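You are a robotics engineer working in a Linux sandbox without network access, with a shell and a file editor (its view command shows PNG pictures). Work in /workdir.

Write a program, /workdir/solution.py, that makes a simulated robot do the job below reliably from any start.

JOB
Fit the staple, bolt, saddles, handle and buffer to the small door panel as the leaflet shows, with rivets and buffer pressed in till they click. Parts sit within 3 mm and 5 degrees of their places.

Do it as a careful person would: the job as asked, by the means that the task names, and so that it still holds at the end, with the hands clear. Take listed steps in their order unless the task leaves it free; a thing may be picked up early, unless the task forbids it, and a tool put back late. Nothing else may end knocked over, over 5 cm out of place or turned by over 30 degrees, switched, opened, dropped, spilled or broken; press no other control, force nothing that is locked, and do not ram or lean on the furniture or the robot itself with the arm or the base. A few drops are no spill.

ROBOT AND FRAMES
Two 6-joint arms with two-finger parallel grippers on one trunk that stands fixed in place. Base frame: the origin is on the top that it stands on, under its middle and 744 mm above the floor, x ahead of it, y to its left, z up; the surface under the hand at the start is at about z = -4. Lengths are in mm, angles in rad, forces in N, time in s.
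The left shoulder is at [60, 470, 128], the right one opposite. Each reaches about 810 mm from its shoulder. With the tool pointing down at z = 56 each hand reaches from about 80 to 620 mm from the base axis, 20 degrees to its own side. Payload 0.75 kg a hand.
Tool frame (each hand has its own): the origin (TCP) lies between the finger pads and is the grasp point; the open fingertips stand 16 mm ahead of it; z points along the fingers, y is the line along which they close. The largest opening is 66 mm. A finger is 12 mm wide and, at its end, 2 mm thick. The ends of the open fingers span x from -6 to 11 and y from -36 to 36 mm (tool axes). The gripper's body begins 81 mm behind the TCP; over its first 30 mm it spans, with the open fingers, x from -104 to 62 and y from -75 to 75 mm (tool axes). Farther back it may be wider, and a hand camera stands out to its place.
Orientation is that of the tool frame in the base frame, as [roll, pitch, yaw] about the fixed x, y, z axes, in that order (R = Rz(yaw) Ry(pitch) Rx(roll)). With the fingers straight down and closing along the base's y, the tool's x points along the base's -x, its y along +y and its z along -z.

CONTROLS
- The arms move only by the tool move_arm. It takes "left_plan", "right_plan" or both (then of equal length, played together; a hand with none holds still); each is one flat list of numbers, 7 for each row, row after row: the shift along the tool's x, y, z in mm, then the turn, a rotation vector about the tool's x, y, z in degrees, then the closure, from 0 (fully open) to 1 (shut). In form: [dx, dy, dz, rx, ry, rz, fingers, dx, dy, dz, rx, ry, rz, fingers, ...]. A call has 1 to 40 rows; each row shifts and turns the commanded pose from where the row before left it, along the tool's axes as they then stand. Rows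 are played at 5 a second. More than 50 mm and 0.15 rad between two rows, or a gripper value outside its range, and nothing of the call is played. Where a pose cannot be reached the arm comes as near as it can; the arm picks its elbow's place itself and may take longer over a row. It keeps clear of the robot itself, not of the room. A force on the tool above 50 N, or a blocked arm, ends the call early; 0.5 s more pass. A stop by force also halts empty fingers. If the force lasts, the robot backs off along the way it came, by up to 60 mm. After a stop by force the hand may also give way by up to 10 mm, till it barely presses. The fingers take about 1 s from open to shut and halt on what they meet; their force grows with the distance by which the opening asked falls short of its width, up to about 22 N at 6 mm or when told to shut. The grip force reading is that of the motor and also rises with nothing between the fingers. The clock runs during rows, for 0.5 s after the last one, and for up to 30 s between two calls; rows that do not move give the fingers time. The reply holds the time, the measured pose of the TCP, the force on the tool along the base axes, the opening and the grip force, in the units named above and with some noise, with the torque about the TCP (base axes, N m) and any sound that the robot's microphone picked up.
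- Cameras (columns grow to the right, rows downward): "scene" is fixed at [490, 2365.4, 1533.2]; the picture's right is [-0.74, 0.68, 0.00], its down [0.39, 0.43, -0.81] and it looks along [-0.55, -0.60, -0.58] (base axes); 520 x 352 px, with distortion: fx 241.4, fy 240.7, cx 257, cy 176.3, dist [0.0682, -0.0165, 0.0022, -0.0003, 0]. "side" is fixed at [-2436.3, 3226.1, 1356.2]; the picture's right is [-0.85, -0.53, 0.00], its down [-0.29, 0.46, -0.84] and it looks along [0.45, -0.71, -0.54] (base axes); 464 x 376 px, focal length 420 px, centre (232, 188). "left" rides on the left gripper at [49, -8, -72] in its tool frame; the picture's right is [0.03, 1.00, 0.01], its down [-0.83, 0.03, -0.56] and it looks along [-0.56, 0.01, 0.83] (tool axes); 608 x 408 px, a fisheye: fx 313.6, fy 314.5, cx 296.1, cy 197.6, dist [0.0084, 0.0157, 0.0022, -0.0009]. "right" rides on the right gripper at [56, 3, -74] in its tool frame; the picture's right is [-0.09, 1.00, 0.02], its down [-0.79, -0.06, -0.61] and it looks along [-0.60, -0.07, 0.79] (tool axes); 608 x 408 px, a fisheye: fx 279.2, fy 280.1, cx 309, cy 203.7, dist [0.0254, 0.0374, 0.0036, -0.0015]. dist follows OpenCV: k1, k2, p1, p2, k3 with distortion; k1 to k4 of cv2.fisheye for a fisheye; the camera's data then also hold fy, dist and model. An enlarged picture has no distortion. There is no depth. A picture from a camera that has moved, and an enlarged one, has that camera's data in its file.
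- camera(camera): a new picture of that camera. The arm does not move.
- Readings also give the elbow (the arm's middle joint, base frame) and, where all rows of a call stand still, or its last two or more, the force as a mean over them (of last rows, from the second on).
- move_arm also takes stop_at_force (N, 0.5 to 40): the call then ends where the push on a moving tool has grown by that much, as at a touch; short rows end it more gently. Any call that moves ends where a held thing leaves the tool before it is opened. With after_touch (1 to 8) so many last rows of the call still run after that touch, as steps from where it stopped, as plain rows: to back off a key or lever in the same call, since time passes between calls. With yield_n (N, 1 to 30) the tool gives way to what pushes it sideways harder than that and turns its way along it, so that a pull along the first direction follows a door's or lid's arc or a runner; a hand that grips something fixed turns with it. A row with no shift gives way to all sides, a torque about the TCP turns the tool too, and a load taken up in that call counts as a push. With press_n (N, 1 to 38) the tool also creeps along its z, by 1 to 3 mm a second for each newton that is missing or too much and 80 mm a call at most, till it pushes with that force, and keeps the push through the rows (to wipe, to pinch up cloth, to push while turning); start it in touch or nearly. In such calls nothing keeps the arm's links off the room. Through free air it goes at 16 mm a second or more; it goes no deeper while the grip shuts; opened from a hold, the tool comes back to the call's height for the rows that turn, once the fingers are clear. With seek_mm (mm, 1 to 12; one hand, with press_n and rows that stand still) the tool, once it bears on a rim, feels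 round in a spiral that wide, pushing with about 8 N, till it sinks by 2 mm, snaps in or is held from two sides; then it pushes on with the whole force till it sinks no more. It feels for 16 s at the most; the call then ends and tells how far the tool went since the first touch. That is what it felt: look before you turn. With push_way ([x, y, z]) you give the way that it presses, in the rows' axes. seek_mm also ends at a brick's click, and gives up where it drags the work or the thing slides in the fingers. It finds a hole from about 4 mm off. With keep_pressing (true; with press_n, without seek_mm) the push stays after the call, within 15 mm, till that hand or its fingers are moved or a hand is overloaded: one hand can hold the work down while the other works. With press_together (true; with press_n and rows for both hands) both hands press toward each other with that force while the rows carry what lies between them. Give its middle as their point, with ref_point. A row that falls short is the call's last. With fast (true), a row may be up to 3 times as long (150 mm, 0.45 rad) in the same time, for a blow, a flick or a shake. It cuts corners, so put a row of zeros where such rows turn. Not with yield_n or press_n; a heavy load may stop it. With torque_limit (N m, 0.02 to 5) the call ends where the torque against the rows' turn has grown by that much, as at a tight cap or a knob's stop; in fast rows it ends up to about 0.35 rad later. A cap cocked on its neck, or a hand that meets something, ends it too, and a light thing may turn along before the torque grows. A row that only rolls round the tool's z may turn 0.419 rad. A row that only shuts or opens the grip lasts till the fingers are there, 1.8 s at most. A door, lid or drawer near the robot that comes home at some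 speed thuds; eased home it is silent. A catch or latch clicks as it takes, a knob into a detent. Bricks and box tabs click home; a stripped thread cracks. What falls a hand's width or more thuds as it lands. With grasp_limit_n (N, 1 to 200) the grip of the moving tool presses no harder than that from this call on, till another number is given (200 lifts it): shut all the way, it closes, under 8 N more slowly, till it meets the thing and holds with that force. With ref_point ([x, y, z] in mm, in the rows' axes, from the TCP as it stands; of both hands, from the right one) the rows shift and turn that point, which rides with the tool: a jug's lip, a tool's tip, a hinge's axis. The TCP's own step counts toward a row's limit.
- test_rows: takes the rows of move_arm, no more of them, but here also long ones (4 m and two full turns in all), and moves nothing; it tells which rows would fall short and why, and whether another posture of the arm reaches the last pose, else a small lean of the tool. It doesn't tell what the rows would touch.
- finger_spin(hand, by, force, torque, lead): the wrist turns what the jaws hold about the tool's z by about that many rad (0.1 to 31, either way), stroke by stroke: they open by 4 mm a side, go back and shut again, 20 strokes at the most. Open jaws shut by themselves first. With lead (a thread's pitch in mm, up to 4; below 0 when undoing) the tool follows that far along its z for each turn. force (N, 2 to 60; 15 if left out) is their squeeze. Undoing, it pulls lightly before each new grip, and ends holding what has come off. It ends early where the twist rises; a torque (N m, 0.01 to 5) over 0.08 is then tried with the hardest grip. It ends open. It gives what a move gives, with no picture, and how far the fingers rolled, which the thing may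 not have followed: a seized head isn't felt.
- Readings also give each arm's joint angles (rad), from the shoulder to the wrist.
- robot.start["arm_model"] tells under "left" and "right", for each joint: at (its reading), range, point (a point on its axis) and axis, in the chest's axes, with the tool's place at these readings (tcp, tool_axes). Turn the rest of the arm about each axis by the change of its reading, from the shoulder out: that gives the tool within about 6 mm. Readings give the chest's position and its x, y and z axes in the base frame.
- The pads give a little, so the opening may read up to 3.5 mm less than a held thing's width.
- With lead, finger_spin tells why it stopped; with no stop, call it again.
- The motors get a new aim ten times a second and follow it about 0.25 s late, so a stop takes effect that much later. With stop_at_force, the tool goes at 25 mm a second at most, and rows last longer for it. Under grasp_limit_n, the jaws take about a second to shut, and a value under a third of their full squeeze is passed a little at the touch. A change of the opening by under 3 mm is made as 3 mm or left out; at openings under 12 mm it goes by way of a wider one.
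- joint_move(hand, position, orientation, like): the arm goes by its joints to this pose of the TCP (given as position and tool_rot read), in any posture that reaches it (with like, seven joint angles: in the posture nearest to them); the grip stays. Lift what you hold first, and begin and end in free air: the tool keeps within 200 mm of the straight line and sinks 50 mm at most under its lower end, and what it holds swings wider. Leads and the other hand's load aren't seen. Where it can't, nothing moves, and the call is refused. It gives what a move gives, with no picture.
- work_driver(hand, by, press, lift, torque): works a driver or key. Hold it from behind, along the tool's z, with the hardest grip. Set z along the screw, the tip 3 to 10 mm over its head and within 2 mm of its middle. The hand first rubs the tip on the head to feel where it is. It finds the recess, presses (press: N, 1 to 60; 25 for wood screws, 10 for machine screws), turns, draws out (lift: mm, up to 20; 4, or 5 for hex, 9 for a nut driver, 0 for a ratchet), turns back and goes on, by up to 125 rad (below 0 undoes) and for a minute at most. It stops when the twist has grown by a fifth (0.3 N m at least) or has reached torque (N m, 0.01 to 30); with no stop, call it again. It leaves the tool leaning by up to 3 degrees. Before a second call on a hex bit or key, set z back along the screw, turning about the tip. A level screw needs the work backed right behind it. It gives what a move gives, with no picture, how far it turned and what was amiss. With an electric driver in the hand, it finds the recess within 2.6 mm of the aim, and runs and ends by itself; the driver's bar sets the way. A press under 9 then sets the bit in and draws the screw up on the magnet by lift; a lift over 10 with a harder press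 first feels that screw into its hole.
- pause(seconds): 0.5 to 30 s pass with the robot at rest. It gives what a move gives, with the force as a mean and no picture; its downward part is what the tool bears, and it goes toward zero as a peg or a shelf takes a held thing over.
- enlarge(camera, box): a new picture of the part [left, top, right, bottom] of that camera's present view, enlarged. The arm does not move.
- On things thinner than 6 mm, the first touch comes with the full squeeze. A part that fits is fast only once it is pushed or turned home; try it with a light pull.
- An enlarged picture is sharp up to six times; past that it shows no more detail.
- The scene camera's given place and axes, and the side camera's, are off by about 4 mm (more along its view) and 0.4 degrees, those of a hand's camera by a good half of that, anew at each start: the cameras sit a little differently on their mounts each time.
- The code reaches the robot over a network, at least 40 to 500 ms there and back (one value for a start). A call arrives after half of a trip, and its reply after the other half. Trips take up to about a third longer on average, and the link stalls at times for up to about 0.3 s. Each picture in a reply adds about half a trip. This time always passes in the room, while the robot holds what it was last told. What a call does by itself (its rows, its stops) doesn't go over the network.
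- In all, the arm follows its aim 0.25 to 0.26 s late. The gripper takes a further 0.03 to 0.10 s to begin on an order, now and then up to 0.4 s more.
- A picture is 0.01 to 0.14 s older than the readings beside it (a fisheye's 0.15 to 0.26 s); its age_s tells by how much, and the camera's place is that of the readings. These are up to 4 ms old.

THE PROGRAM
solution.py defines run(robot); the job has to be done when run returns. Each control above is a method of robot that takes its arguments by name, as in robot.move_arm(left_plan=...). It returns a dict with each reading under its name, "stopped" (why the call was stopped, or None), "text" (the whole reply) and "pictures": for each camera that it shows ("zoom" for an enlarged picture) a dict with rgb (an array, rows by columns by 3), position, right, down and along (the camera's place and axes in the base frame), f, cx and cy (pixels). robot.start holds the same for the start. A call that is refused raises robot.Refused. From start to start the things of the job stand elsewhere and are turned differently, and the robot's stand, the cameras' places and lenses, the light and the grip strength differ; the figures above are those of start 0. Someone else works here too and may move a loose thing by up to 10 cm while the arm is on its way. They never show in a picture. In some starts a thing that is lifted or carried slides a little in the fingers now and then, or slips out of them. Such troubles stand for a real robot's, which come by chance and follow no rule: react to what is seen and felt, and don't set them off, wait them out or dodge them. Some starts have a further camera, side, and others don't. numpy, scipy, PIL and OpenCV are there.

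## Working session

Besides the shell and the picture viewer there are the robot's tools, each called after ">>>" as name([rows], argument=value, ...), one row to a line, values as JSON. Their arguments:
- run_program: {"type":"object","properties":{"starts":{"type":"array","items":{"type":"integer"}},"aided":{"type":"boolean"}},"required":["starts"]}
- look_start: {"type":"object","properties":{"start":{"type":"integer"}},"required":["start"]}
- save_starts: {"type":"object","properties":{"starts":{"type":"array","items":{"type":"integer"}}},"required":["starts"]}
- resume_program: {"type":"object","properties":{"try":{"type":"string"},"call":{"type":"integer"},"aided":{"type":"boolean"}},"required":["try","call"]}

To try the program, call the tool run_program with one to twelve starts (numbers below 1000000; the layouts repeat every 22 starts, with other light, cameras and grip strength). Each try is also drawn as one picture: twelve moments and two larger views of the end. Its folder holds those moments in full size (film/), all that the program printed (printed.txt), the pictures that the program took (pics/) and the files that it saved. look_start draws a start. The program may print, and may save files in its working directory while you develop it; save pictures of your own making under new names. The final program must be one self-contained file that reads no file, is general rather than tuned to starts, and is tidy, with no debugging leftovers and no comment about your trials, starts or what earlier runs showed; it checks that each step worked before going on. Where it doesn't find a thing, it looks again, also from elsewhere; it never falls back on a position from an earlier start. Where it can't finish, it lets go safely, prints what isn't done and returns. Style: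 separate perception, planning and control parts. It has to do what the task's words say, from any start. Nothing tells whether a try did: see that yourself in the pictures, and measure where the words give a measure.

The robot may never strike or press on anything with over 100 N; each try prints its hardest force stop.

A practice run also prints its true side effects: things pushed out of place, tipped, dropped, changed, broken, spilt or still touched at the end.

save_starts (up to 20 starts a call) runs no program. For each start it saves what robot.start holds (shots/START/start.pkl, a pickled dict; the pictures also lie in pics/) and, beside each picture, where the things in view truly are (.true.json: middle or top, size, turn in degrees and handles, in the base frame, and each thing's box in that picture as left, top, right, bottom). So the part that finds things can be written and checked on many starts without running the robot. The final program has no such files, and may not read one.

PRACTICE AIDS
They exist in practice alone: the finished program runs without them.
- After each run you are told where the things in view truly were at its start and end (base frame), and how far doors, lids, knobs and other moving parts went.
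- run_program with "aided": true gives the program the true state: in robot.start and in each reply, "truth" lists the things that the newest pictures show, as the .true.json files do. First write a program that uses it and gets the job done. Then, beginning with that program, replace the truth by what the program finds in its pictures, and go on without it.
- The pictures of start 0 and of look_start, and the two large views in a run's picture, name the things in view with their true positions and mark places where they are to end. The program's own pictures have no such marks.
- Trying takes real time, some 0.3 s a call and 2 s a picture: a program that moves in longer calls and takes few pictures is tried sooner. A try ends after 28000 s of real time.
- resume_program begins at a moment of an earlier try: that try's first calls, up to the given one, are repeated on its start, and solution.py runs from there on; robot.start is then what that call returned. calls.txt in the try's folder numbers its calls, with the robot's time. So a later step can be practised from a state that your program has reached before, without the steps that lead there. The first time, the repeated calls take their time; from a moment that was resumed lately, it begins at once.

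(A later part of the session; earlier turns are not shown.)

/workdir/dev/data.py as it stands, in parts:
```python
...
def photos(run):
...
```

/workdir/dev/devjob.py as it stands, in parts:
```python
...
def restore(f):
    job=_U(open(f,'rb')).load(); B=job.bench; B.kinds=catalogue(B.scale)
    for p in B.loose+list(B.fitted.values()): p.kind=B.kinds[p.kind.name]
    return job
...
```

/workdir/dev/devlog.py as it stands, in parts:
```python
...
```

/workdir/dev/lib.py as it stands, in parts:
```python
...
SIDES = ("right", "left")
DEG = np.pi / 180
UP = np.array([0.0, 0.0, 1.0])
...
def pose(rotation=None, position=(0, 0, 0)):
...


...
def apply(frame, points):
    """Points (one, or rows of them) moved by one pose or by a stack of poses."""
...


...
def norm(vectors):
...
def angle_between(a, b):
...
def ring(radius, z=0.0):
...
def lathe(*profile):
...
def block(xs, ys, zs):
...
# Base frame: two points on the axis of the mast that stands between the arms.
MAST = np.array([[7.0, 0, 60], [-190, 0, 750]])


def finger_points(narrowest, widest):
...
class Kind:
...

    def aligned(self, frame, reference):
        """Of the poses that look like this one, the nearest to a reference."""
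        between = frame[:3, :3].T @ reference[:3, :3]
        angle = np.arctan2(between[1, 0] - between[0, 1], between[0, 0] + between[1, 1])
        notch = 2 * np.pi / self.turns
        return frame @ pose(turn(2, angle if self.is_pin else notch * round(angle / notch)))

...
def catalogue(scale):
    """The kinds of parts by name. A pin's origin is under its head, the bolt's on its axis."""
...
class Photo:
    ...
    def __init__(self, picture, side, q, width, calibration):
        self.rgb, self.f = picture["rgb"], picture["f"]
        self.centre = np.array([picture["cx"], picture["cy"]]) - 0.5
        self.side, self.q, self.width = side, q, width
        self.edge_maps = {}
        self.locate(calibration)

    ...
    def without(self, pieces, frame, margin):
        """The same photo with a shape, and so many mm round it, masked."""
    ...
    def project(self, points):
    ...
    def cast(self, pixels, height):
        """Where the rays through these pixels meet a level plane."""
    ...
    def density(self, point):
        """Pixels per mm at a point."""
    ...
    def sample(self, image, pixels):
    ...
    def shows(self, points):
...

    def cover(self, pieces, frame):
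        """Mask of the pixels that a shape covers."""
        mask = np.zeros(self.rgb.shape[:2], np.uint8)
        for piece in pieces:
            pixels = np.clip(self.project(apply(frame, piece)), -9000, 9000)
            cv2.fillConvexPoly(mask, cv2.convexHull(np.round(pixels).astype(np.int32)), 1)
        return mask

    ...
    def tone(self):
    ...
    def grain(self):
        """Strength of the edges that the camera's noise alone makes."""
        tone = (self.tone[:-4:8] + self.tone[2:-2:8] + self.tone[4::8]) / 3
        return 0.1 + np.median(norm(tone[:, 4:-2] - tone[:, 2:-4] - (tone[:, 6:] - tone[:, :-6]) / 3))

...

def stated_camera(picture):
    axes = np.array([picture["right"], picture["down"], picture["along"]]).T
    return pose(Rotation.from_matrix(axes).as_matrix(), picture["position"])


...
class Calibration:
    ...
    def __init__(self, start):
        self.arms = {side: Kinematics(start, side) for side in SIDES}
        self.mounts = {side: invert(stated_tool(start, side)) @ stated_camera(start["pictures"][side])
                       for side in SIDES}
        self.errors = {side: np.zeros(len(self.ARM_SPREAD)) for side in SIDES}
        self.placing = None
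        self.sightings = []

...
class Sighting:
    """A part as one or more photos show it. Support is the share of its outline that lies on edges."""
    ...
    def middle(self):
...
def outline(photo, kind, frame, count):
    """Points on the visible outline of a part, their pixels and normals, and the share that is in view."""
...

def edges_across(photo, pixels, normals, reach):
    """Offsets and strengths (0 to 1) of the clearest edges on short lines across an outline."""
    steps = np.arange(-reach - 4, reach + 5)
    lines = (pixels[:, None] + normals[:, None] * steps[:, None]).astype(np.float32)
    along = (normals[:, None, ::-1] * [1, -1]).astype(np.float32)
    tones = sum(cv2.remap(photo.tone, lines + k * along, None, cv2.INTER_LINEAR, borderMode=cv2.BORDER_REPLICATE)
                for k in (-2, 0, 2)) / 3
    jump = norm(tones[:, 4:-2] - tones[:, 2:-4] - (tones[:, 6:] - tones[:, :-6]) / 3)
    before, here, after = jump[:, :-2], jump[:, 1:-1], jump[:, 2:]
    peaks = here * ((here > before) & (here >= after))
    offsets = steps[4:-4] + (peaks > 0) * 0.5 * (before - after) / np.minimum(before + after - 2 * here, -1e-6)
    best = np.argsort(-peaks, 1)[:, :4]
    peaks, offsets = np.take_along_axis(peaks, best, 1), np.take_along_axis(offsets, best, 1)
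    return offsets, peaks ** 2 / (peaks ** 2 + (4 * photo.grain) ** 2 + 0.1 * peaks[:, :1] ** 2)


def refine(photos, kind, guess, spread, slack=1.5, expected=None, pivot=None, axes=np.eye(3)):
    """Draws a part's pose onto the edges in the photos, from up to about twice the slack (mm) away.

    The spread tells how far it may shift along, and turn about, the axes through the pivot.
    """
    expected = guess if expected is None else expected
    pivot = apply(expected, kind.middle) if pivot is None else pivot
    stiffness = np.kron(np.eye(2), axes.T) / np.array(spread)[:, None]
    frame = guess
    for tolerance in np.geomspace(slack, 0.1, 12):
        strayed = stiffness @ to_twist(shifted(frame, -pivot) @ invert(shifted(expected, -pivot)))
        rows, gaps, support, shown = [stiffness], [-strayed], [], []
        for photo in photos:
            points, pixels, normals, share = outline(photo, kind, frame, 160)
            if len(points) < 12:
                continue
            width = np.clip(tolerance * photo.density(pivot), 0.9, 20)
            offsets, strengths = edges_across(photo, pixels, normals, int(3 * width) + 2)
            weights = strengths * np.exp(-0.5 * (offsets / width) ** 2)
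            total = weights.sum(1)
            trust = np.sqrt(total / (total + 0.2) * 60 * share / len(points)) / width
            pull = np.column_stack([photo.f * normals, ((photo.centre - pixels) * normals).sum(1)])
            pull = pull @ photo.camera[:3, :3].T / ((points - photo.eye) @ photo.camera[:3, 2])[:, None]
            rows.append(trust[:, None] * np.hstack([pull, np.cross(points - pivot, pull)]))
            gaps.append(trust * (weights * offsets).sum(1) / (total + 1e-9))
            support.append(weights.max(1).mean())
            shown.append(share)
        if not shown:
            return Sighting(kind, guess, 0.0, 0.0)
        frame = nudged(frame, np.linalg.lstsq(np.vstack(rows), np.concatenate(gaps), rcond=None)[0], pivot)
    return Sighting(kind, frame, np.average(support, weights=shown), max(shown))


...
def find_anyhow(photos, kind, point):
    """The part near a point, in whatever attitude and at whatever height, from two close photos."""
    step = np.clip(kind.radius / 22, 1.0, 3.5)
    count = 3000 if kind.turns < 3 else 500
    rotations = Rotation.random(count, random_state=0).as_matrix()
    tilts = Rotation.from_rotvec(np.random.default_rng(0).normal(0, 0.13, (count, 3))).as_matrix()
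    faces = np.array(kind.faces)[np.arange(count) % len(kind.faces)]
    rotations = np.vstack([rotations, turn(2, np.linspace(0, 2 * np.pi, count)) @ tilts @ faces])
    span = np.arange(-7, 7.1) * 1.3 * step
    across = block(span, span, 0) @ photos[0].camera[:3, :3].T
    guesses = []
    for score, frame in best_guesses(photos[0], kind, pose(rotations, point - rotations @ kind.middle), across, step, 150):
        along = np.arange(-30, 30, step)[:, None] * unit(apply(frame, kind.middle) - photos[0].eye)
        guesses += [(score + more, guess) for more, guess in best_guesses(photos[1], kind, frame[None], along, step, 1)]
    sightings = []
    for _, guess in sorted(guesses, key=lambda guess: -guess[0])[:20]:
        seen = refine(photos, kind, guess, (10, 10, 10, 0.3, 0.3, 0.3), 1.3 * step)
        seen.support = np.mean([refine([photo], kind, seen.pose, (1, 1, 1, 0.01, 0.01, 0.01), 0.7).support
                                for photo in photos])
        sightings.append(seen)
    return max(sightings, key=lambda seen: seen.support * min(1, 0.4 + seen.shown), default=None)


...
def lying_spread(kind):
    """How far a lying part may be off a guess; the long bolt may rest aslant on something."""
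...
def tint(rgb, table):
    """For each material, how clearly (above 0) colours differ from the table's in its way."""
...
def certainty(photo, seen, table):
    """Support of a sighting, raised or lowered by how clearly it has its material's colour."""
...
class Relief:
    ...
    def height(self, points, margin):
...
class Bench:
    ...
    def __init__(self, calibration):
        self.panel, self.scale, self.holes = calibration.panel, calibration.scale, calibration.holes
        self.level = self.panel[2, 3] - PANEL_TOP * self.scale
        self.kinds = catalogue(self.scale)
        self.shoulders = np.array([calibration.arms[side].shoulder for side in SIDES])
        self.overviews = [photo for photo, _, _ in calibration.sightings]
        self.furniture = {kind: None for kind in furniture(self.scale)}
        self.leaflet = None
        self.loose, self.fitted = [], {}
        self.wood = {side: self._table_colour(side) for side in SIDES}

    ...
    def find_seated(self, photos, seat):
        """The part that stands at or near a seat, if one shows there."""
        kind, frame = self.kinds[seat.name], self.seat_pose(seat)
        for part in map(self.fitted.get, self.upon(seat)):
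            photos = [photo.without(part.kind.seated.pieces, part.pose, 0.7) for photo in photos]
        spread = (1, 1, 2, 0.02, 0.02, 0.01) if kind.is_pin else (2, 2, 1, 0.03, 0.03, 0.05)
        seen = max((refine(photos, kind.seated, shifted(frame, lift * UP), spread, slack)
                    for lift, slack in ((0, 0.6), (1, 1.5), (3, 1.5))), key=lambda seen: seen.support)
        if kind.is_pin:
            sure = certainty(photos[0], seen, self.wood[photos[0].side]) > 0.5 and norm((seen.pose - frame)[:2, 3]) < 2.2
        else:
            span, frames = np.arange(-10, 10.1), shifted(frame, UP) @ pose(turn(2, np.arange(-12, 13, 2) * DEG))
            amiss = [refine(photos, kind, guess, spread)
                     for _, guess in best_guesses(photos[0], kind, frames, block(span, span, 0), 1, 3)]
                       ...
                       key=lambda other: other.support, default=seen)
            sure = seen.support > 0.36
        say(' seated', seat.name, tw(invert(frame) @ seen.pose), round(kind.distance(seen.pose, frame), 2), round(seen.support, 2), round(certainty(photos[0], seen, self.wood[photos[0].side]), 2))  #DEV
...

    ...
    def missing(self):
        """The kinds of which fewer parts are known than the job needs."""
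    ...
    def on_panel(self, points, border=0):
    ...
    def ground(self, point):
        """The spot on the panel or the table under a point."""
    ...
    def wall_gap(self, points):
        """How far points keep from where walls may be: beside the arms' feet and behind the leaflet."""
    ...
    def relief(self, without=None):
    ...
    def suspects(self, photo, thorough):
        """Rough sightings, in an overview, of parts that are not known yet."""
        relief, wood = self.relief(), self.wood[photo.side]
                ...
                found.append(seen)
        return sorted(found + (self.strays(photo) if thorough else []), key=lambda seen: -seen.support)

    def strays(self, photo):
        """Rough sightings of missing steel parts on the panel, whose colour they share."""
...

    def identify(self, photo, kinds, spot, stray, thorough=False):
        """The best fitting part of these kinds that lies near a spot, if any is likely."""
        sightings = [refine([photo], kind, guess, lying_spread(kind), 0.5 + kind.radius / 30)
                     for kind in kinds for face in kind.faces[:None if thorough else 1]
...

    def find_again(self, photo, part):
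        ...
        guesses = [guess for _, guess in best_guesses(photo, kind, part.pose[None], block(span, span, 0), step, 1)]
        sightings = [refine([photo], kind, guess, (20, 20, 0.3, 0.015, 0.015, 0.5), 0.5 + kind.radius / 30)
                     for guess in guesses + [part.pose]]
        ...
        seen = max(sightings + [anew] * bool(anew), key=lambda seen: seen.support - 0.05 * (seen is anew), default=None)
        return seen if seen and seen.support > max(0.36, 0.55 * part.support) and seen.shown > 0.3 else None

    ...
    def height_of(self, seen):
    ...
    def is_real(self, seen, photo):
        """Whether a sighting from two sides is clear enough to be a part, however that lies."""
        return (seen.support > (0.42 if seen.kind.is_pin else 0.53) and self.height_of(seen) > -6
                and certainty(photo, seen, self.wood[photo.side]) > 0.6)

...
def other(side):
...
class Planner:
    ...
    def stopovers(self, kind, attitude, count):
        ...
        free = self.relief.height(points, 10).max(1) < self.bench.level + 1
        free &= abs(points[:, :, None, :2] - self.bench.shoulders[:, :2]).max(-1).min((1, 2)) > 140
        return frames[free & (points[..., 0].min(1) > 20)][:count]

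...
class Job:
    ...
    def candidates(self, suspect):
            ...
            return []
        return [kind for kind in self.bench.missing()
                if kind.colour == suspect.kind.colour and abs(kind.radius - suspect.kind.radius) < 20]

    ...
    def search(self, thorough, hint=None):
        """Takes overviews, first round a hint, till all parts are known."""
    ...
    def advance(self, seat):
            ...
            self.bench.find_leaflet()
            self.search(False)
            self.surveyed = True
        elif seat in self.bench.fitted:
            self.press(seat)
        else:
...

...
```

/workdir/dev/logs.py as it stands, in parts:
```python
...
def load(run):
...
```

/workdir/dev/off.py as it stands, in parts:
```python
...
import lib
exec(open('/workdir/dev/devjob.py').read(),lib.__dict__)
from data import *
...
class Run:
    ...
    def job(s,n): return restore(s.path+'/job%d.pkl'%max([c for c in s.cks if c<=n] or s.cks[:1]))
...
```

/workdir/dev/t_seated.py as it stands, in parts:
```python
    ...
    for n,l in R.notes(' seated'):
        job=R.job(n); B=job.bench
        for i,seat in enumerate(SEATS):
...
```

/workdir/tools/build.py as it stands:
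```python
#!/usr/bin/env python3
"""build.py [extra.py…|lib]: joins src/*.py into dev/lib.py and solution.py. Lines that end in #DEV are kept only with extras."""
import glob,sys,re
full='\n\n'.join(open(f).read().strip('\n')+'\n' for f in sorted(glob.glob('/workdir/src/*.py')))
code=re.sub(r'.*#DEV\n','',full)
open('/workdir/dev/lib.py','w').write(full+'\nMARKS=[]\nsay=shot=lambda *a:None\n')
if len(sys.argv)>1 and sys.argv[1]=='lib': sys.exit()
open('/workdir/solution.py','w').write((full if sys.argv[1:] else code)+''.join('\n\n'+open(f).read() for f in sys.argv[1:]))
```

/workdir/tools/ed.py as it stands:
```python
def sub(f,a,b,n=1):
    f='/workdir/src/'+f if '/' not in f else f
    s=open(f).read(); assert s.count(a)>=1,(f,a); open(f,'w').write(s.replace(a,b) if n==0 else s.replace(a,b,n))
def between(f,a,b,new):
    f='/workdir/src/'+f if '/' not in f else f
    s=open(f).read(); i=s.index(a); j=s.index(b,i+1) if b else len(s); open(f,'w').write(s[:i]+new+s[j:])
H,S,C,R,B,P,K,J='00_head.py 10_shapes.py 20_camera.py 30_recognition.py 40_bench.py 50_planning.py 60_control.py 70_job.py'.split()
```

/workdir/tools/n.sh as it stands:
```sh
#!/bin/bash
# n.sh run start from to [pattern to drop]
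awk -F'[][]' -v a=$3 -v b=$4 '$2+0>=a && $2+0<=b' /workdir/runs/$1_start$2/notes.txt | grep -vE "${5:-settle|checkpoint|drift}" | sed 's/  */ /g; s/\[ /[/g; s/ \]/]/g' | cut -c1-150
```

View /tmp/o.png

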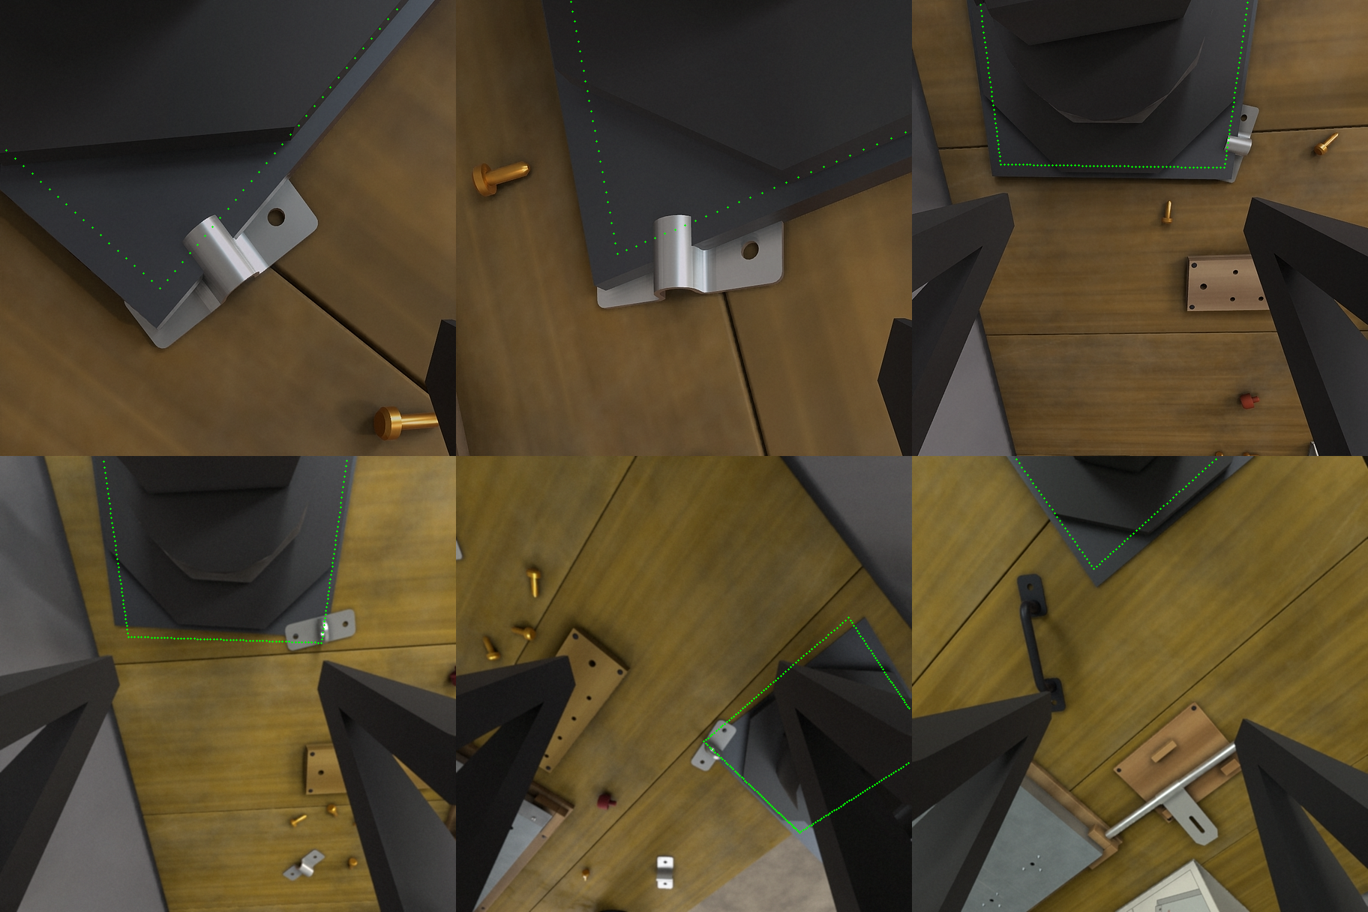

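```bash
cd /workdir && cat > /tmp/e.py <<'EOF'
import sys; sys.path.insert(0,'/workdir/tools')
from ed import *
sub(S,'''MAST = np.array([[7.0, 0, 60], [-190, 0, 750]])
''','''MAST = np.array([[7.0, 0, 60], [-190, 0, 750]])
FOOT = 112.0   # half the side of the plate under each shoulder
''')
sub(C,'''        self.side, self.q, self.width = side, q, width
''','''        self.side, self.q, self.width, self.shoulders = side, q, width, calibration.shoulders
''')
sub(C,'''    def cover(self, pieces, frame):''','''    def underfoot(self, points):
        """Which points the plates under the arms may hide."""
        over = self.cast(self.project(points), 0)[:, None] - self.shoulders
        return (points[:, 2] < 0) & (abs(over[..., :2]).max(2).min(1) < FOOT)

    def cover(self, pieces, frame):''')
sub(C,'''        self.mounts = {side''','''        self.shoulders = np.array([arm.shoulder for arm in self.arms.values()])
        self.mounts = {side''')
sub(B,"self.shoulders = np.array([calibration.arms[side].shoulder for side in SIDES])","self.shoulders = calibration.shoulders")
sub(P,".max(-1).min((1, 2)) > 140",".max(-1).min((1, 2)) > FOOT + 28")
between(R,'def edges_across','def refine','''def edges_across(photo, pixels, normals, reach, breadth):
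    """Offsets and strengths (0 to 1) of the clearest edges in short strips across an outline."""
    steps, lanes = np.arange(-reach - 4, reach + 5), range(-2 * breadth, 2 * breadth + 1, 2)
    lines = (pixels[:, None] + normals[:, None] * steps[:, None]).astype(np.float32)
    along = (normals[:, None, ::-1] * [1, -1]).astype(np.float32)
    tones = sum(cv2.remap(photo.tone, lines + lane * along, None, cv2.INTER_LINEAR, borderMode=cv2.BORDER_REPLICATE)
                for lane in lanes) / len(lanes)
    jump = jumps(tones)
    before, here, after = jump[:, :-2], jump[:, 1:-1], jump[:, 2:]
    peaks = here * ((here > before) & (here >= after))
    offsets = steps[4:-4] + (peaks > 0) * 0.5 * (before - after) / np.minimum(before + after - 2 * here, -1e-6)
    best = np.argsort(-peaks, 1)[:, :4]
    peaks, offsets = np.take_along_axis(peaks, best, 1), np.take_along_axis(offsets, best, 1)
    noise = 6 * photo.grain / len(lanes) ** 0.4
    return offsets, peaks ** 2 / (peaks ** 2 + noise ** 2 + 0.1 * peaks[:, :1] ** 2)


def balanced(strengths, normals):
    """The strength of an outline's edges: half of it their mean, half of it that in their weakest direction."""
    weights = (normals @ ring(1)[:12, :2].T) ** 2 + 1e-3
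    return (strengths.mean() + (strengths @ weights / weights.sum(0)).min()) / 2


''')
sub(C,'''np.median(norm(tone[:, 4:-2] - tone[:, 2:-4] - (tone[:, 6:] - tone[:, :-6]) / 3))''','np.median(jumps(tone))')
sub(C,'''def stated_camera(''','''def jumps(tones):
    """Sizes of the sudden changes along rows of colours; an even slope does not count."""
    return norm(tones[:, 4:-2] - tones[:, 2:-4] - (tones[:, 6:] - tones[:, :-6]) / 3)


def stated_camera(''')
sub(R,'''            width = np.clip(tolerance * photo.density(pivot), 0.9, 20)
            offsets, strengths = edges_across(photo, pixels, normals, int(3 * width) + 2)
''','''            density = photo.density(pivot)
            width, breadth = np.clip(tolerance * density, 0.9, 20), int(np.clip(density / 1.4, 1, 3))
            offsets, strengths = edges_across(photo, pixels, normals, int(3 * width) + 2, breadth)
''')
sub(R,"support.append(weights.max(1).mean())","""sure = ~photo.underfoot(points) | (np.arange(len(points)) % 4 == 0)
            support.append(balanced(weights[sure].max(1), normals[sure]))""")
between(B,'    def strays','    def identify','''    def strays(self, photo, relief):
        """Rough sightings, by shape, of missing parts that lie on or against something of their own colour."""
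        spots = np.array([self.ground(spot) for spot in block(np.arange(-50, 651, 48), np.arange(-600, 601, 48), 0)])
        spots = spots[photo.shows(spots) & (relief.height(spots, 1) < spots[:, 2] + 40) & (self.wall_gap(spots) > -20)
                      & (norm(spots - photo.eye) < 480)]
        patches = photo.project(spots[:, None] + lathe((10, 0), (20, 0), (30, 0)))
        tints = tint(photo.sample(photo.tone, patches), self.wood[photo.side])
        kinds = [kind for kind in self.missing() if not kind.is_pin]
        for part in self.loose + list(self.fitted.values()):
            if any(part.kind.resembles(kind) for kind in kinds):
                photo = photo.without(part.kind.pieces, part.pose, 2)
        sightings = [self.identify(photo, [kind], spot, 28 / kind.radius, self.on_panel(spot))
                     for kind in kinds for spot in spots[(tints[kind.colour] > 0).mean(1) > 0.1]]
        sightings = [seen for seen in sightings if seen and seen.shown > 0.5 and seen.support > 0.36]
        return sorted(sightings, key=lambda seen: -seen.support)[:1]

''')
sub(B,'self.strays(photo) if','self.strays(photo, relief) if')
sub(S,'''    def aligned(self''','''    def resembles(self, other):
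        return self.colour == other.colour and abs(self.radius - other.radius) < 20

    def aligned(self''')
sub(J,'''        return [kind for kind in self.bench.missing()
                if kind.colour == suspect.kind.colour and abs(kind.radius - suspect.kind.radius) < 20]''','''        return list(filter(suspect.kind.resembles, self.bench.missing()))''')
sub(J,'''            self.search(False)
''','''            self.search(False)
            if self.bench.missing():
                self.search(True)
''')
sub('/workdir/dev/devjob.py','B.kinds=catalogue(B.scale)','B.kinds=catalogue(B.scale); job.calibration.shoulders=B.shoulders')
EOF
python3 /tmp/e.py; python3 tools/build.py lib; cd dev; cat > t_sup.py <<'EOF'
"""supports of all logged kinds of fits under the present code, against the logged ones"""
import sys; sys.path.insert(0,'/workdir/dev')
from off import *
import pickle
E=sum((pickle.load(open('/tmp/exam%d.pkl'%i,'rb')) for i in (0,1)),[]); last=None; out={}
for r,k,ns,name,T,sup,dist in E:
    if (r,k)!=last: R=Run(r,k); last=(r,k)
    B=R.job(ns[0]).bench; kind=B.kinds[name]; P=[R[m] for m in ns]
    if (k==46 and ns[1]<100) or (not kind.is_pin and dist>16 and sup>.57): seen=find_anyhow(P,kind,apply(T,kind.middle)); T=seen.pose; print(k,ns,round(seen.support,2),round(angle_between(T[:3,2],UP)/DEG),round(B.height_of(seen)))
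    s=np.mean([refine([p],kind,T,(1,1,1,.01,.01,.01),0.7).support for p in P]); c=certainty(P[0],Sighting(kind,T,s,1),B.wood[P[0].side])
    out.setdefault((kind.is_pin,bool(dist<16)),[]).append((round(float(s),2),round(float(c),2)))
for key in sorted(out): print('  ',key,sorted(out[key])[:9] if key[1] else sorted(out[key])[-9:])
EOF
cat > /tmp/a.py <<'EOF'
import sys; sys.path.insert(0,'/workdir/dev')
from off import *
for k,ck,ns in ((52,114,(37,51,71,95,117,127,144,151,167,187,260)),(46,121,(37,65,72,79,253,260,267,281,307))):
    R=Run(29,k)
    for n in ns:
        B=R.job(ck if k==52 or n<200 else n).bench; t=time.time()
        print(k,n,[(s.kind.name,s.middle.round(),round(float(s.support),2),round(float(s.shown),2),round(angle_between(s.pose[:3,2],UP)/DEG)) for s in B.suspects(R[n],True)],'%.0fs'%(time.time()-t))
EOF
export OMP_NUM_THREADS=1; python3 t_sup.py > /tmp/1.txt & python3 /tmp/a.py; wait; cat /tmp/1.txt
```

```text
52 37 [('staple', array([ 149., -372.,   12.]), 0.8, 0.67, 1)] 3s
52 51 [('staple', array([ 150., -373.,   12.]), 0.78, 1.0, 1)] 1s
52 71 [('staple', array([ 148., -374.,   12.]), 0.77, 1.0, 0)] 2s
52 95 [('staple', array([ 148., -374.,   12.]), 0.8, 1.0, 0), ('staple', array([ 144., -368.,   11.]), 0.44, 1.0, 141)] 1s
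52 117 [('staple', array([209., 149.,  10.]), 0.54, 0.76, 95), ('staple', array([215., 165.,  12.]), 0.47, 0.91, 1)] 5s
52 127 [('staple', array([ -90., -120.,   12.]), 0.53, 0.35, 0), ('staple', array([313., 185.,  42.]), 0.48, 1.0, 93)] 4s
52 144 [('staple', array([215., 114.,  42.]), 0.51, 1.0, 96)] 6s
52 151 [('staple', array([368., 269.,  12.]), 0.56, 0.42, 0), ('staple', array([226.,  14.,  42.]), 0.53, 1.0, 94)] 6s
52 167 [('staple', array([327., 184.,  42.]), 0.44, 1.0, 91)] 5s
52 187 [('staple', array([224.,  15.,  42.]), 0.52, 0.76, 96)] 5s
52 260 [('staple', array([ 148., -373.,   12.]), 0.79, 1.0, 1), ('staple', array([ 114., -382.,   10.]), 0.4, 1.0, 96)] 1s
46 37 [('saddle', array([ 142., -363.,   -2.]), 0.67, 1.0, 0)] 4s
46 65 [('saddle', array([ 142., -363.,   -2.]), 0.71, 1.0, 0)] 1s
46 72 [('saddle', array([ 141., -362.,   -2.]), 0.65, 1.0, 0)] 2s
46 79 [('saddle', array([ 142., -362.,   -2.]), 0.7, 1.0, 0), ('saddle', array([ 141., -362.,   -2.]), 0.66, 1.0, 0)] 1s
46 253 [('saddle', array([319., -71.,  30.]), 0.47, 1.0, 89)] 6s
46 260 [('saddle', array([ 140., -360.,    2.]), 0.61, 0.21, 90), ('saddle', array([288., -63.,  30.]), 0.53, 0.54, 90)] 7s
46 267 [('saddle', array([509.,  18.,  -2.]), 0.55, 0.93, 160)] 5s
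46 281 [('saddle', array([345., 130.,  30.]), 0.48, 1.0, 89)] 4s
46 307 [('saddle', array([ 142., -362.,   -2.]), 0.73, 1.0, 1), ('saddle', array([ 142., -362.,   -2.]), 0.7, 1.0, 1), ('saddle', array([ 498., -147.,    2.]), 0.44, 1.0, 89)] 4s
46 [52, 54] 0.65 79 0
46 [82, 84] 0.55 8 -1
46 [94, 96] 0.63 8 -3
46 [273, 275] 0.56 95 -8
52 [121, 123] 0.44 96 1
52 [131, 133] 0.39 91 -1
52 [147, 149] 0.4 97 3
52 [154, 156] 0.47 86 7
52 [170, 172] 0.36 91 0
52 [195, 197] 0.37 94 -27
52 [218, 220] 0.41 98 3
52 [270, 272] 0.35 83 -20
52 [285, 287] 0.41 93 0
52 [307, 309] 0.49 87 7
52 [321, 323] 0.36 91 6
   (False, False) [(0.4, 0.65), (0.41, -0.09), (0.41, 0.54), (0.42, 0.67), (0.43, 0.68), (0.44, 0.53), (0.47, 0.59), (0.49, 0.59), (0.56, 0.61)]
   (False, True) [(0.55, 0.8), (0.57, 0.82), (0.57, 0.82), (0.58, 0.83), (0.58, 0.83), (0.6, 0.85), (0.6, 0.85), (0.62, 0.87), (0.63, 0.88)]
   (True, False) [(0.29, 0.49), (0.29, 0.51), (0.29, 0.54), (0.3, 0.41), (0.3, 0.43), (0.31, 0.56), (0.31, 0.56), (0.35, 0.6), (0.38, -0.29)]
   (True, True) [(0.42, 0.67), (0.43, 0.68), (0.43, 0.68), (0.46, 0.71), (0.48, 0.73), (0.48, 0.73), (0.48, 0.73), (0.49, 0.74), (0.5, 0.75)]
```

```bash
cd /workdir && cat > /tmp/e.py <<'EOF'
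import sys; sys.path.insert(0,'/workdir/tools')
from ed import *
sub(B,'(0.42 if seen.kind.is_pin else 0.53)','(0.38 if seen.kind.is_pin else 0.51)')
sub(B,'max(0.36, 0.55 * part.support)','max(0.3, 0.55 * part.support)')
EOF
python3 /tmp/e.py; python3 tools/build.py lib; cd dev; cat t_held.py; export OMP_NUM_THREADS=1; (timeout 560 python3 t_seated.py 29 44 46 47 48 > /tmp/1.txt 2>&1 &  timeout 560 python3 t_seated.py 29 50 53 55 54 > /tmp/2.txt 2>&1; wait); cat /tmp/1.txt /tmp/2.txt
```

```text
"""find_held on the photo pairs of a run"""
import sys; sys.path.insert(0,'/workdir/dev')
from off import *
run=int(sys.argv[1])
for k in map(int,sys.argv[2:]):
    R=Run(run,k); N=R.notes(r'\] move|\]  held')
    for (m,lm),(n,l) in zip(N,N[1:]):
        if not (lm.startswith('move') and l.startswith('held')) or 'True' not in lm or n-1 not in [e['n'] for e in R.Z]: continue
        w=lm.split(); B=R.job(n).bench; kind=B.kinds[w[1]]; seat=SEATS[int(w[2])]; g=kind.grips[int(re.findall(r'grip (\d+)',lm)[0])]
        P=[R[n-1],R[n]]; P[1]=P[1].without(sum(hand_pieces(P[0].width),[]),P[0].tool,1.5); held=invert(g.tool); fr=P[0].tool@held
        for p in P: p.correct(-B.drift(p.without(kind.pieces,fr,2.5),B.seat_pose(seat)[:3,3]))
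        t=time.time(); s=find_held(P,kind,held); d=tw(invert(P[0].tool@held)@s.pose); old=nums(l)
        if abs(d[3:]-old[3:6]).max()>2 or abs(s.support-old[6])>0.08: print(k,n,kind.name,d,round(s.support,2),'was',l,'%.1fs'%(time.time()-t),flush=True)
44 true min {'rivet': (-0.24, 612, 8), 'saddle': (0.53, 335, 4), 'staple': (0.52, 387, 0), 'handle': (0.64, 570, 10), 'bolt': (0.54, 612, 3)}
44 empty max {'rivet': (1.03, 329, 7), 'bolt': (0.12, 160, 3), 'saddle': (0.54, 273, 5)}
46 true min {'staple': (0.49, 180, 0), 'rivet': (0.81, 450, 8), 'bolt': (0.58, 248, 3), 'saddle': (0.49, 355, 4), 'handle': (0.82, 577, 10)}
46 empty max {'rivet': (1.06, 380, 7), 'bolt': (0.12, 159, 3), 'saddle': (0.6, 328, 5), 'buffer': (-0.51, 537, 13)}
47 true min {'staple': (0.53, 507, 0), 'rivet': (0.68, 325, 1), 'saddle': (0.48, 438, 4), 'bolt': (0.57, 531, 3), 'handle': (0.71, 572, 10), 'buffer': (0.95, 698, 13)}
47 empty max {'rivet': (1.01, 432, 7), 'bolt': (0.1, 273, 3), 'saddle': (0.58, 375, 5)}
48 true min {'staple': (0.48, 575, 0), 'rivet': (0.78, 190, 1), 'saddle': (0.6, 305, 4), 'bolt': (0.56, 575, 3)}
48 empty max {'rivet': (1.04, 357, 8), 'bolt': (0.13, 123, 3), 'saddle': (0.58, 242, 5), 'buffer': (-0.44, 476, 13)}
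50 true min {'staple': (0.65, 192, 0), 'rivet': (-0.48, 632, 11), 'saddle': (0.47, 369, 4), 'handle': (0.66, 538, 10)}
50 empty max {'rivet': (1.03, 188, 1), 'bolt': (0.12, 218, 3), 'saddle': (0.53, 339, 5), 'buffer': (-0.7, 592, 13)}
53 true min {'rivet': (-0.71, 592, 11), 'saddle': (0.54, 376, 5), 'bolt': (0.54, 433, 3), 'handle': (0.75, 553, 10)}
53 empty max {'rivet': (1.03, 592, 12), 'bolt': (0.13, 162, 3), 'saddle': (0.55, 294, 5)}
55 true min {'staple': (0.42, 392, 0), 'rivet': (0.71, 319, 2), 'bolt': (0.44, 319, 3), 'saddle': (0.37, 395, 5), 'handle': (0.7, 534, 10)}
55 empty max {'rivet': (1.01, 493, 11), 'bolt': (0.1, 152, 3), 'saddle': (0.42, 292, 5)}
54 true min {'staple': (0.45, 597, 0), 'rivet': (-0.09, 597, 8), 'saddle': (0.5, 367, 5), 'handle': (0.69, 497, 10), 'bolt': (0.48, 597, 3)}
54 empty max {'rivet': (1.03, 291, 6), 'bolt': (0.1, 156, 3), 'saddle': (0.55, 260, 5)}
```

```bash
cd /workdir/dev && python3 - <<'EOF'
s=open('t_seated.py').read()
s=s.replace("job=R.job(n); B=job.bench","job=R.job(min(c for c in R.cks if c>=n)); B=job.bench")
open('t_seated.py','w').write(s)
EOF
export OMP_NUM_THREADS=1; (timeout 570 python3 t_seated.py 29 44 46 47 55 50 > /tmp/1.txt 2>&1 &  timeout 570 python3 t_held.py 29 47 50 53 55 54 44 46 > /tmp/2.txt 2>&1; wait); cat /tmp/1.txt /tmp/2.txt; grep -h "seated saddle\|seated bolt\|seated staple" ../runs/029*/notes.txt | awk '{print $(NF-1)}' | sort -n | uniq -c | head -20 | tr '\n' ';'
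```

```text
44 true min {'staple': (0.59, 136, 0), 'rivet': (-0.24, 612, 8), 'saddle': (0.49, 387, 5), 'buffer': (1.06, 612, 13)}
44 empty max {'rivet': (0.53, 505, 12), 'bolt': (0.13, 160, 3), 'saddle': (0.24, 216, 5)}
46 true min {'staple': (0.52, 537, 0), 'rivet': (0.81, 180, 2), 'bolt': (0.57, 248, 3), 'saddle': (0.43, 574, 4)}
46 empty max {'rivet': (-0.16, 428, 9), 'bolt': (0.13, 159, 3), 'saddle': (0.29, 220, 4), 'buffer': (-0.51, 537, 13)}
47 true min {'staple': (0.45, 325, 0), 'rivet': (0.19, 698, 6), 'bolt': (0.58, 375, 3), 'saddle': (0.5, 534, 5), 'handle': (0.76, 652, 10)}
47 empty max {'rivet': (0.25, 507, 9), 'bolt': (0.11, 273, 3), 'saddle': (0.23, 325, 4)}
55 true min {'staple': (0.35, 580, 0), 'rivet': (0.7, 236, 2), 'saddle': (0.39, 374, 5), 'bolt': (0.46, 374, 3), 'handle': (0.67, 496, 10)}
55 empty max {'rivet': (-0.09, 316, 7), 'bolt': (0.1, 152, 3), 'saddle': (0.17, 236, 5)}
50 true min {'staple': (0.48, 271, 0), 'rivet': (0.68, 592, 1), 'saddle': (0.47, 369, 4), 'handle': (0.66, 595, 10)}
50 empty max {'rivet': (0.03, 140, 2), 'bolt': (0.13, 218, 3), 'saddle': (0.19, 271, 5), 'buffer': (-0.7, 592, 13)}
53 196 bolt [ 1.48  0.23 -0.56  0.31 -0.92 -0.69] 0.21 was held [ 1.14 -1.31 -8.22 10.67  0.95  1.71] 0.36 9.0 0.3s
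53 279 saddle [-0.09 -0.05  1.35 -0.08 -0.64  0.04] 0.63 was held [-0.01 -0.84  0.2  -3.39 -0.57 -0.2 ] 0.52 13.7 0.3s
53 463 rivet [-0.18  0.47 -0.51  1.09 -1.05  0.03] 0.6 was held [ 1.32  0.35 -0.52  1.21  2.43 -0.02] 0.49 9.2 0.3s
55 228 bolt [-0.26  0.35 -2.04 -0.79 -0.19  0.06] 0.39 was held [-0.21 -0.18 -0.81 -1.19 -0.36 -0.01] 0.49 28.2 0.3s
55 281 saddle [-0.03  0.01  0.28  3.41 -0.36  0.04] 0.43 was held [-0.02 -0.03  0.29  0.51 -0.33  0.07] 0.47 13.4 0.3s
54 231 saddle [-0.08 -1.16  0.49 -3.09 -0.28  0.19] 0.45 was held [-0.14 -0.05  1.71 -0.44 -0.13  0.01] 0.46 13.8 0.3s
54 587 buffer [ 0.63 -0.01 -0.29  0.31 -0.91  0.01] 0.6 was held [-0.1   0.14 -0.17 -0.24 -0.23 -0.  ] 0.71 15.0 0.3s
44 150 rivet [ 0.27  0.24 -1.22 -0.59 -1.23 -0.  ] 0.55 was held [-0.02 -0.12 -1.12  0.66  0.52 -0.01] 0.64 9.1 0.3s
44 207 bolt [-0.27 -0.58  0.99  0.31  0.08 -0.22] 0.39 was held [ 0.49  0.38  0.46 -0.01  0.09  0.09] 0.57 28.1 0.3s
46 523 rivet [-0.01  0.49 -1.4   1.05  0.74 -0.02] 0.58 was held [ 0.    0.48 -1.4   0.88  1.03 -0.02] 0.67 9.0 0.2s
      1 0.16;     10 0.17;      4 0.18;      6 0.19;      3 0.2;      1 0.37;      2 0.38;      1 0.39;      3 0.4;      1 0.41;      1 0.42;      2 0.45;      1 0.46;      2 0.47;      2 0.48;      2 0.49;      5 0.5;      4 0.51;      7 0.52;      6 0.53;
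```

```bash
cd /workdir && cat > /tmp/e.py <<'EOF'
import sys; sys.path.insert(0,'/workdir/tools')
from ed import *
sub(R,'''pivot=None, axes=np.eye(3)):''','''pivot=None, axes=np.eye(3), wary=False):''')
sub(R,'''    The spread tells how far it may shift along, and turn about, the axes through the pivot.
''','''    The spread tells how far it may shift along, and turn about, the axes through the pivot.
    A wary fit gives little support to an outline that only runs along straight lines.
''')
sub(R,"support.append(balanced(weights[sure].max(1), normals[sure]))","support.append(balanced(weights[sure].max(1), normals[sure]) if wary else weights.max(1).mean())")
sub(R,'''        seen.support = np.mean([refine([photo], kind, seen.pose, (1, 1, 1, 0.01, 0.01, 0.01), 0.7).support
''','''        seen.support = np.mean([refine([photo], kind, seen.pose, (1, 1, 1, 0.01, 0.01, 0.01), 0.7, wary=True).support
''')
sub(B,"lying_spread(kind), 0.5 + kind.radius / 30)","lying_spread(kind), 0.5 + kind.radius / 30, wary=True)")
sub(B,"(20, 20, 0.3, 0.015, 0.015, 0.5), 0.5 + kind.radius / 30)","(20, 20, 0.3, 0.015, 0.015, 0.5), 0.5 + kind.radius / 30, wary=True)")
sub(B,"self.wood[photos[0].side]) > 0.5 and","self.wood[photos[0].side]) > 0.58 and")
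sub(B,"sure = seen.support > 0.36","sure = seen.support > 0.34")
EOF
python3 /tmp/e.py; python3 tools/build.py lib; bash tools/n.sh 029 53 185 215 drift | cut -c1-150; bash tools/n.sh 029 53 225 285 drift | cut -c1-150; cd runs; python3 ../tools/mont.py /tmp/o.png 4 -s 0.7 029_start53/v0196_held*.jpg $(ls 029_start53/v0199_held*.jpg 029_start53/v02[3-6]*_held*.jpg)
```

```text
[185] pick moved [0.67 0.22 0.03] 1.3 0.81 0.94 0.74
[188] settle 2 [-0.28 0.38 -0.76]
[189] at grip [-1.24 0.98 3.52] [-9.81, 5.36, 23.77]
[192] shut 9.0 9.7 [-0.82 -1.92 4.3] 4
[196] held [1.14 -1.31 -8.22 10.67 0.95 1.71] 0.36 9.0
[199] held [-2.83 2.38 4.14 -0.45 6.88 -3.81] 0.6 9.0
[202] held [0.58 -0.02 0.53 0.52 0.56 -0.06] 0.66 9.0
[209] settle 6 [-0.22 -0.24 -0.85]
[210] down [-0.66 1.34 4.76] 4 20.5 [0.18, -0.53, -0.19]
[211] settle 1 [-0.54 0.38 0.81]
[212] down [-0.03 0.64 0.66] -2 20.5 [-0.29, 1.07, 2.09]
[225] pick moved [0.23 0.11 0.41] 0.6 0.75 0.88 0.77
[227] settle 1 [0.05 -0.21 0.21]
[228] at grip [0.33 -1.58 0.54] [-0.15, 0.19, 1.2]
[229] shut 13.7 15.0 [0.25 -1.33 0.14] 3
[233] held [-0.19 -0.35 0.99 0.63 -0.21 -0.38] 0.46 13.7
[242] settle 7 [-0.41 0.33 -0.28]
[243] down [0.38 0.14 6.] 4 7.8 [-0.39, -0.44, 0.55]
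[243] settle 0 [0.38 0.14 2.]
[244] down [0.36 0.59 1.01] -2 7.8 [-0.62, -0.04, 2.3]
[248] seated saddle [0.16 -0.07 0.46 0.19 -0.06 -0.1] 0.58 0.56 0.81
[248] checkpoint wall 533
[248] move saddle 5 right False 12.5 [302.05 -573.42 3.48] grip 38 to [420. -400. -3.53] leeway 0
[250] pick moved [0.34 0.87 1.18] 1.6 0.7 1.0 0.73
[252] settle 1 [0.65 -0.39 0.52]
[253] at grip [0.56 0.52 1.] [0.53, 0.08, 1.86]
[254] shut 20.9 21.4 [1.12 0.41 1.21] 3
[257] held [4.4 -0.03 1.83 -0.22 -22.37 -0.05] 0.8 20.9
[257] SETBACK the saddle cannot be set down as it sits in the hand
[257] checkpoint upset wall 547
[261] held [-5.84 -0.18 0.48 0.07 22.72 -0.14] 0.72 20.9
[267] overview 0 right ['saddle']
[268] suspect saddle [401.04 -419.34 3.36] 0.82 ('saddle', (0.78), (1.0), True_)
[268] checkpoint recovered wall 571
[268] move saddle 5 right True 0.8 [400.9 -419.23 3.57] grip 2 to [266.25 -135.32 25.69] leeway 0
[270] pick moved [-0.5 -0.62 0.44] 1.1 0.7 1.0 0.78
[273] settle 2 [-0.17 0.69 -0.24]
[274] at grip [0.52 0.29 -0.74] [0.06, -0.07, 1.36]
[275] shut 13.7 15.0 [0.89 0.29 -0.79] 2
[279] held [-0.01 -0.84 0.2 -3.39 -0.57 -0.2] 0.52 13.7
[285] settle 5 [0.23 0.49 -0.84]
```

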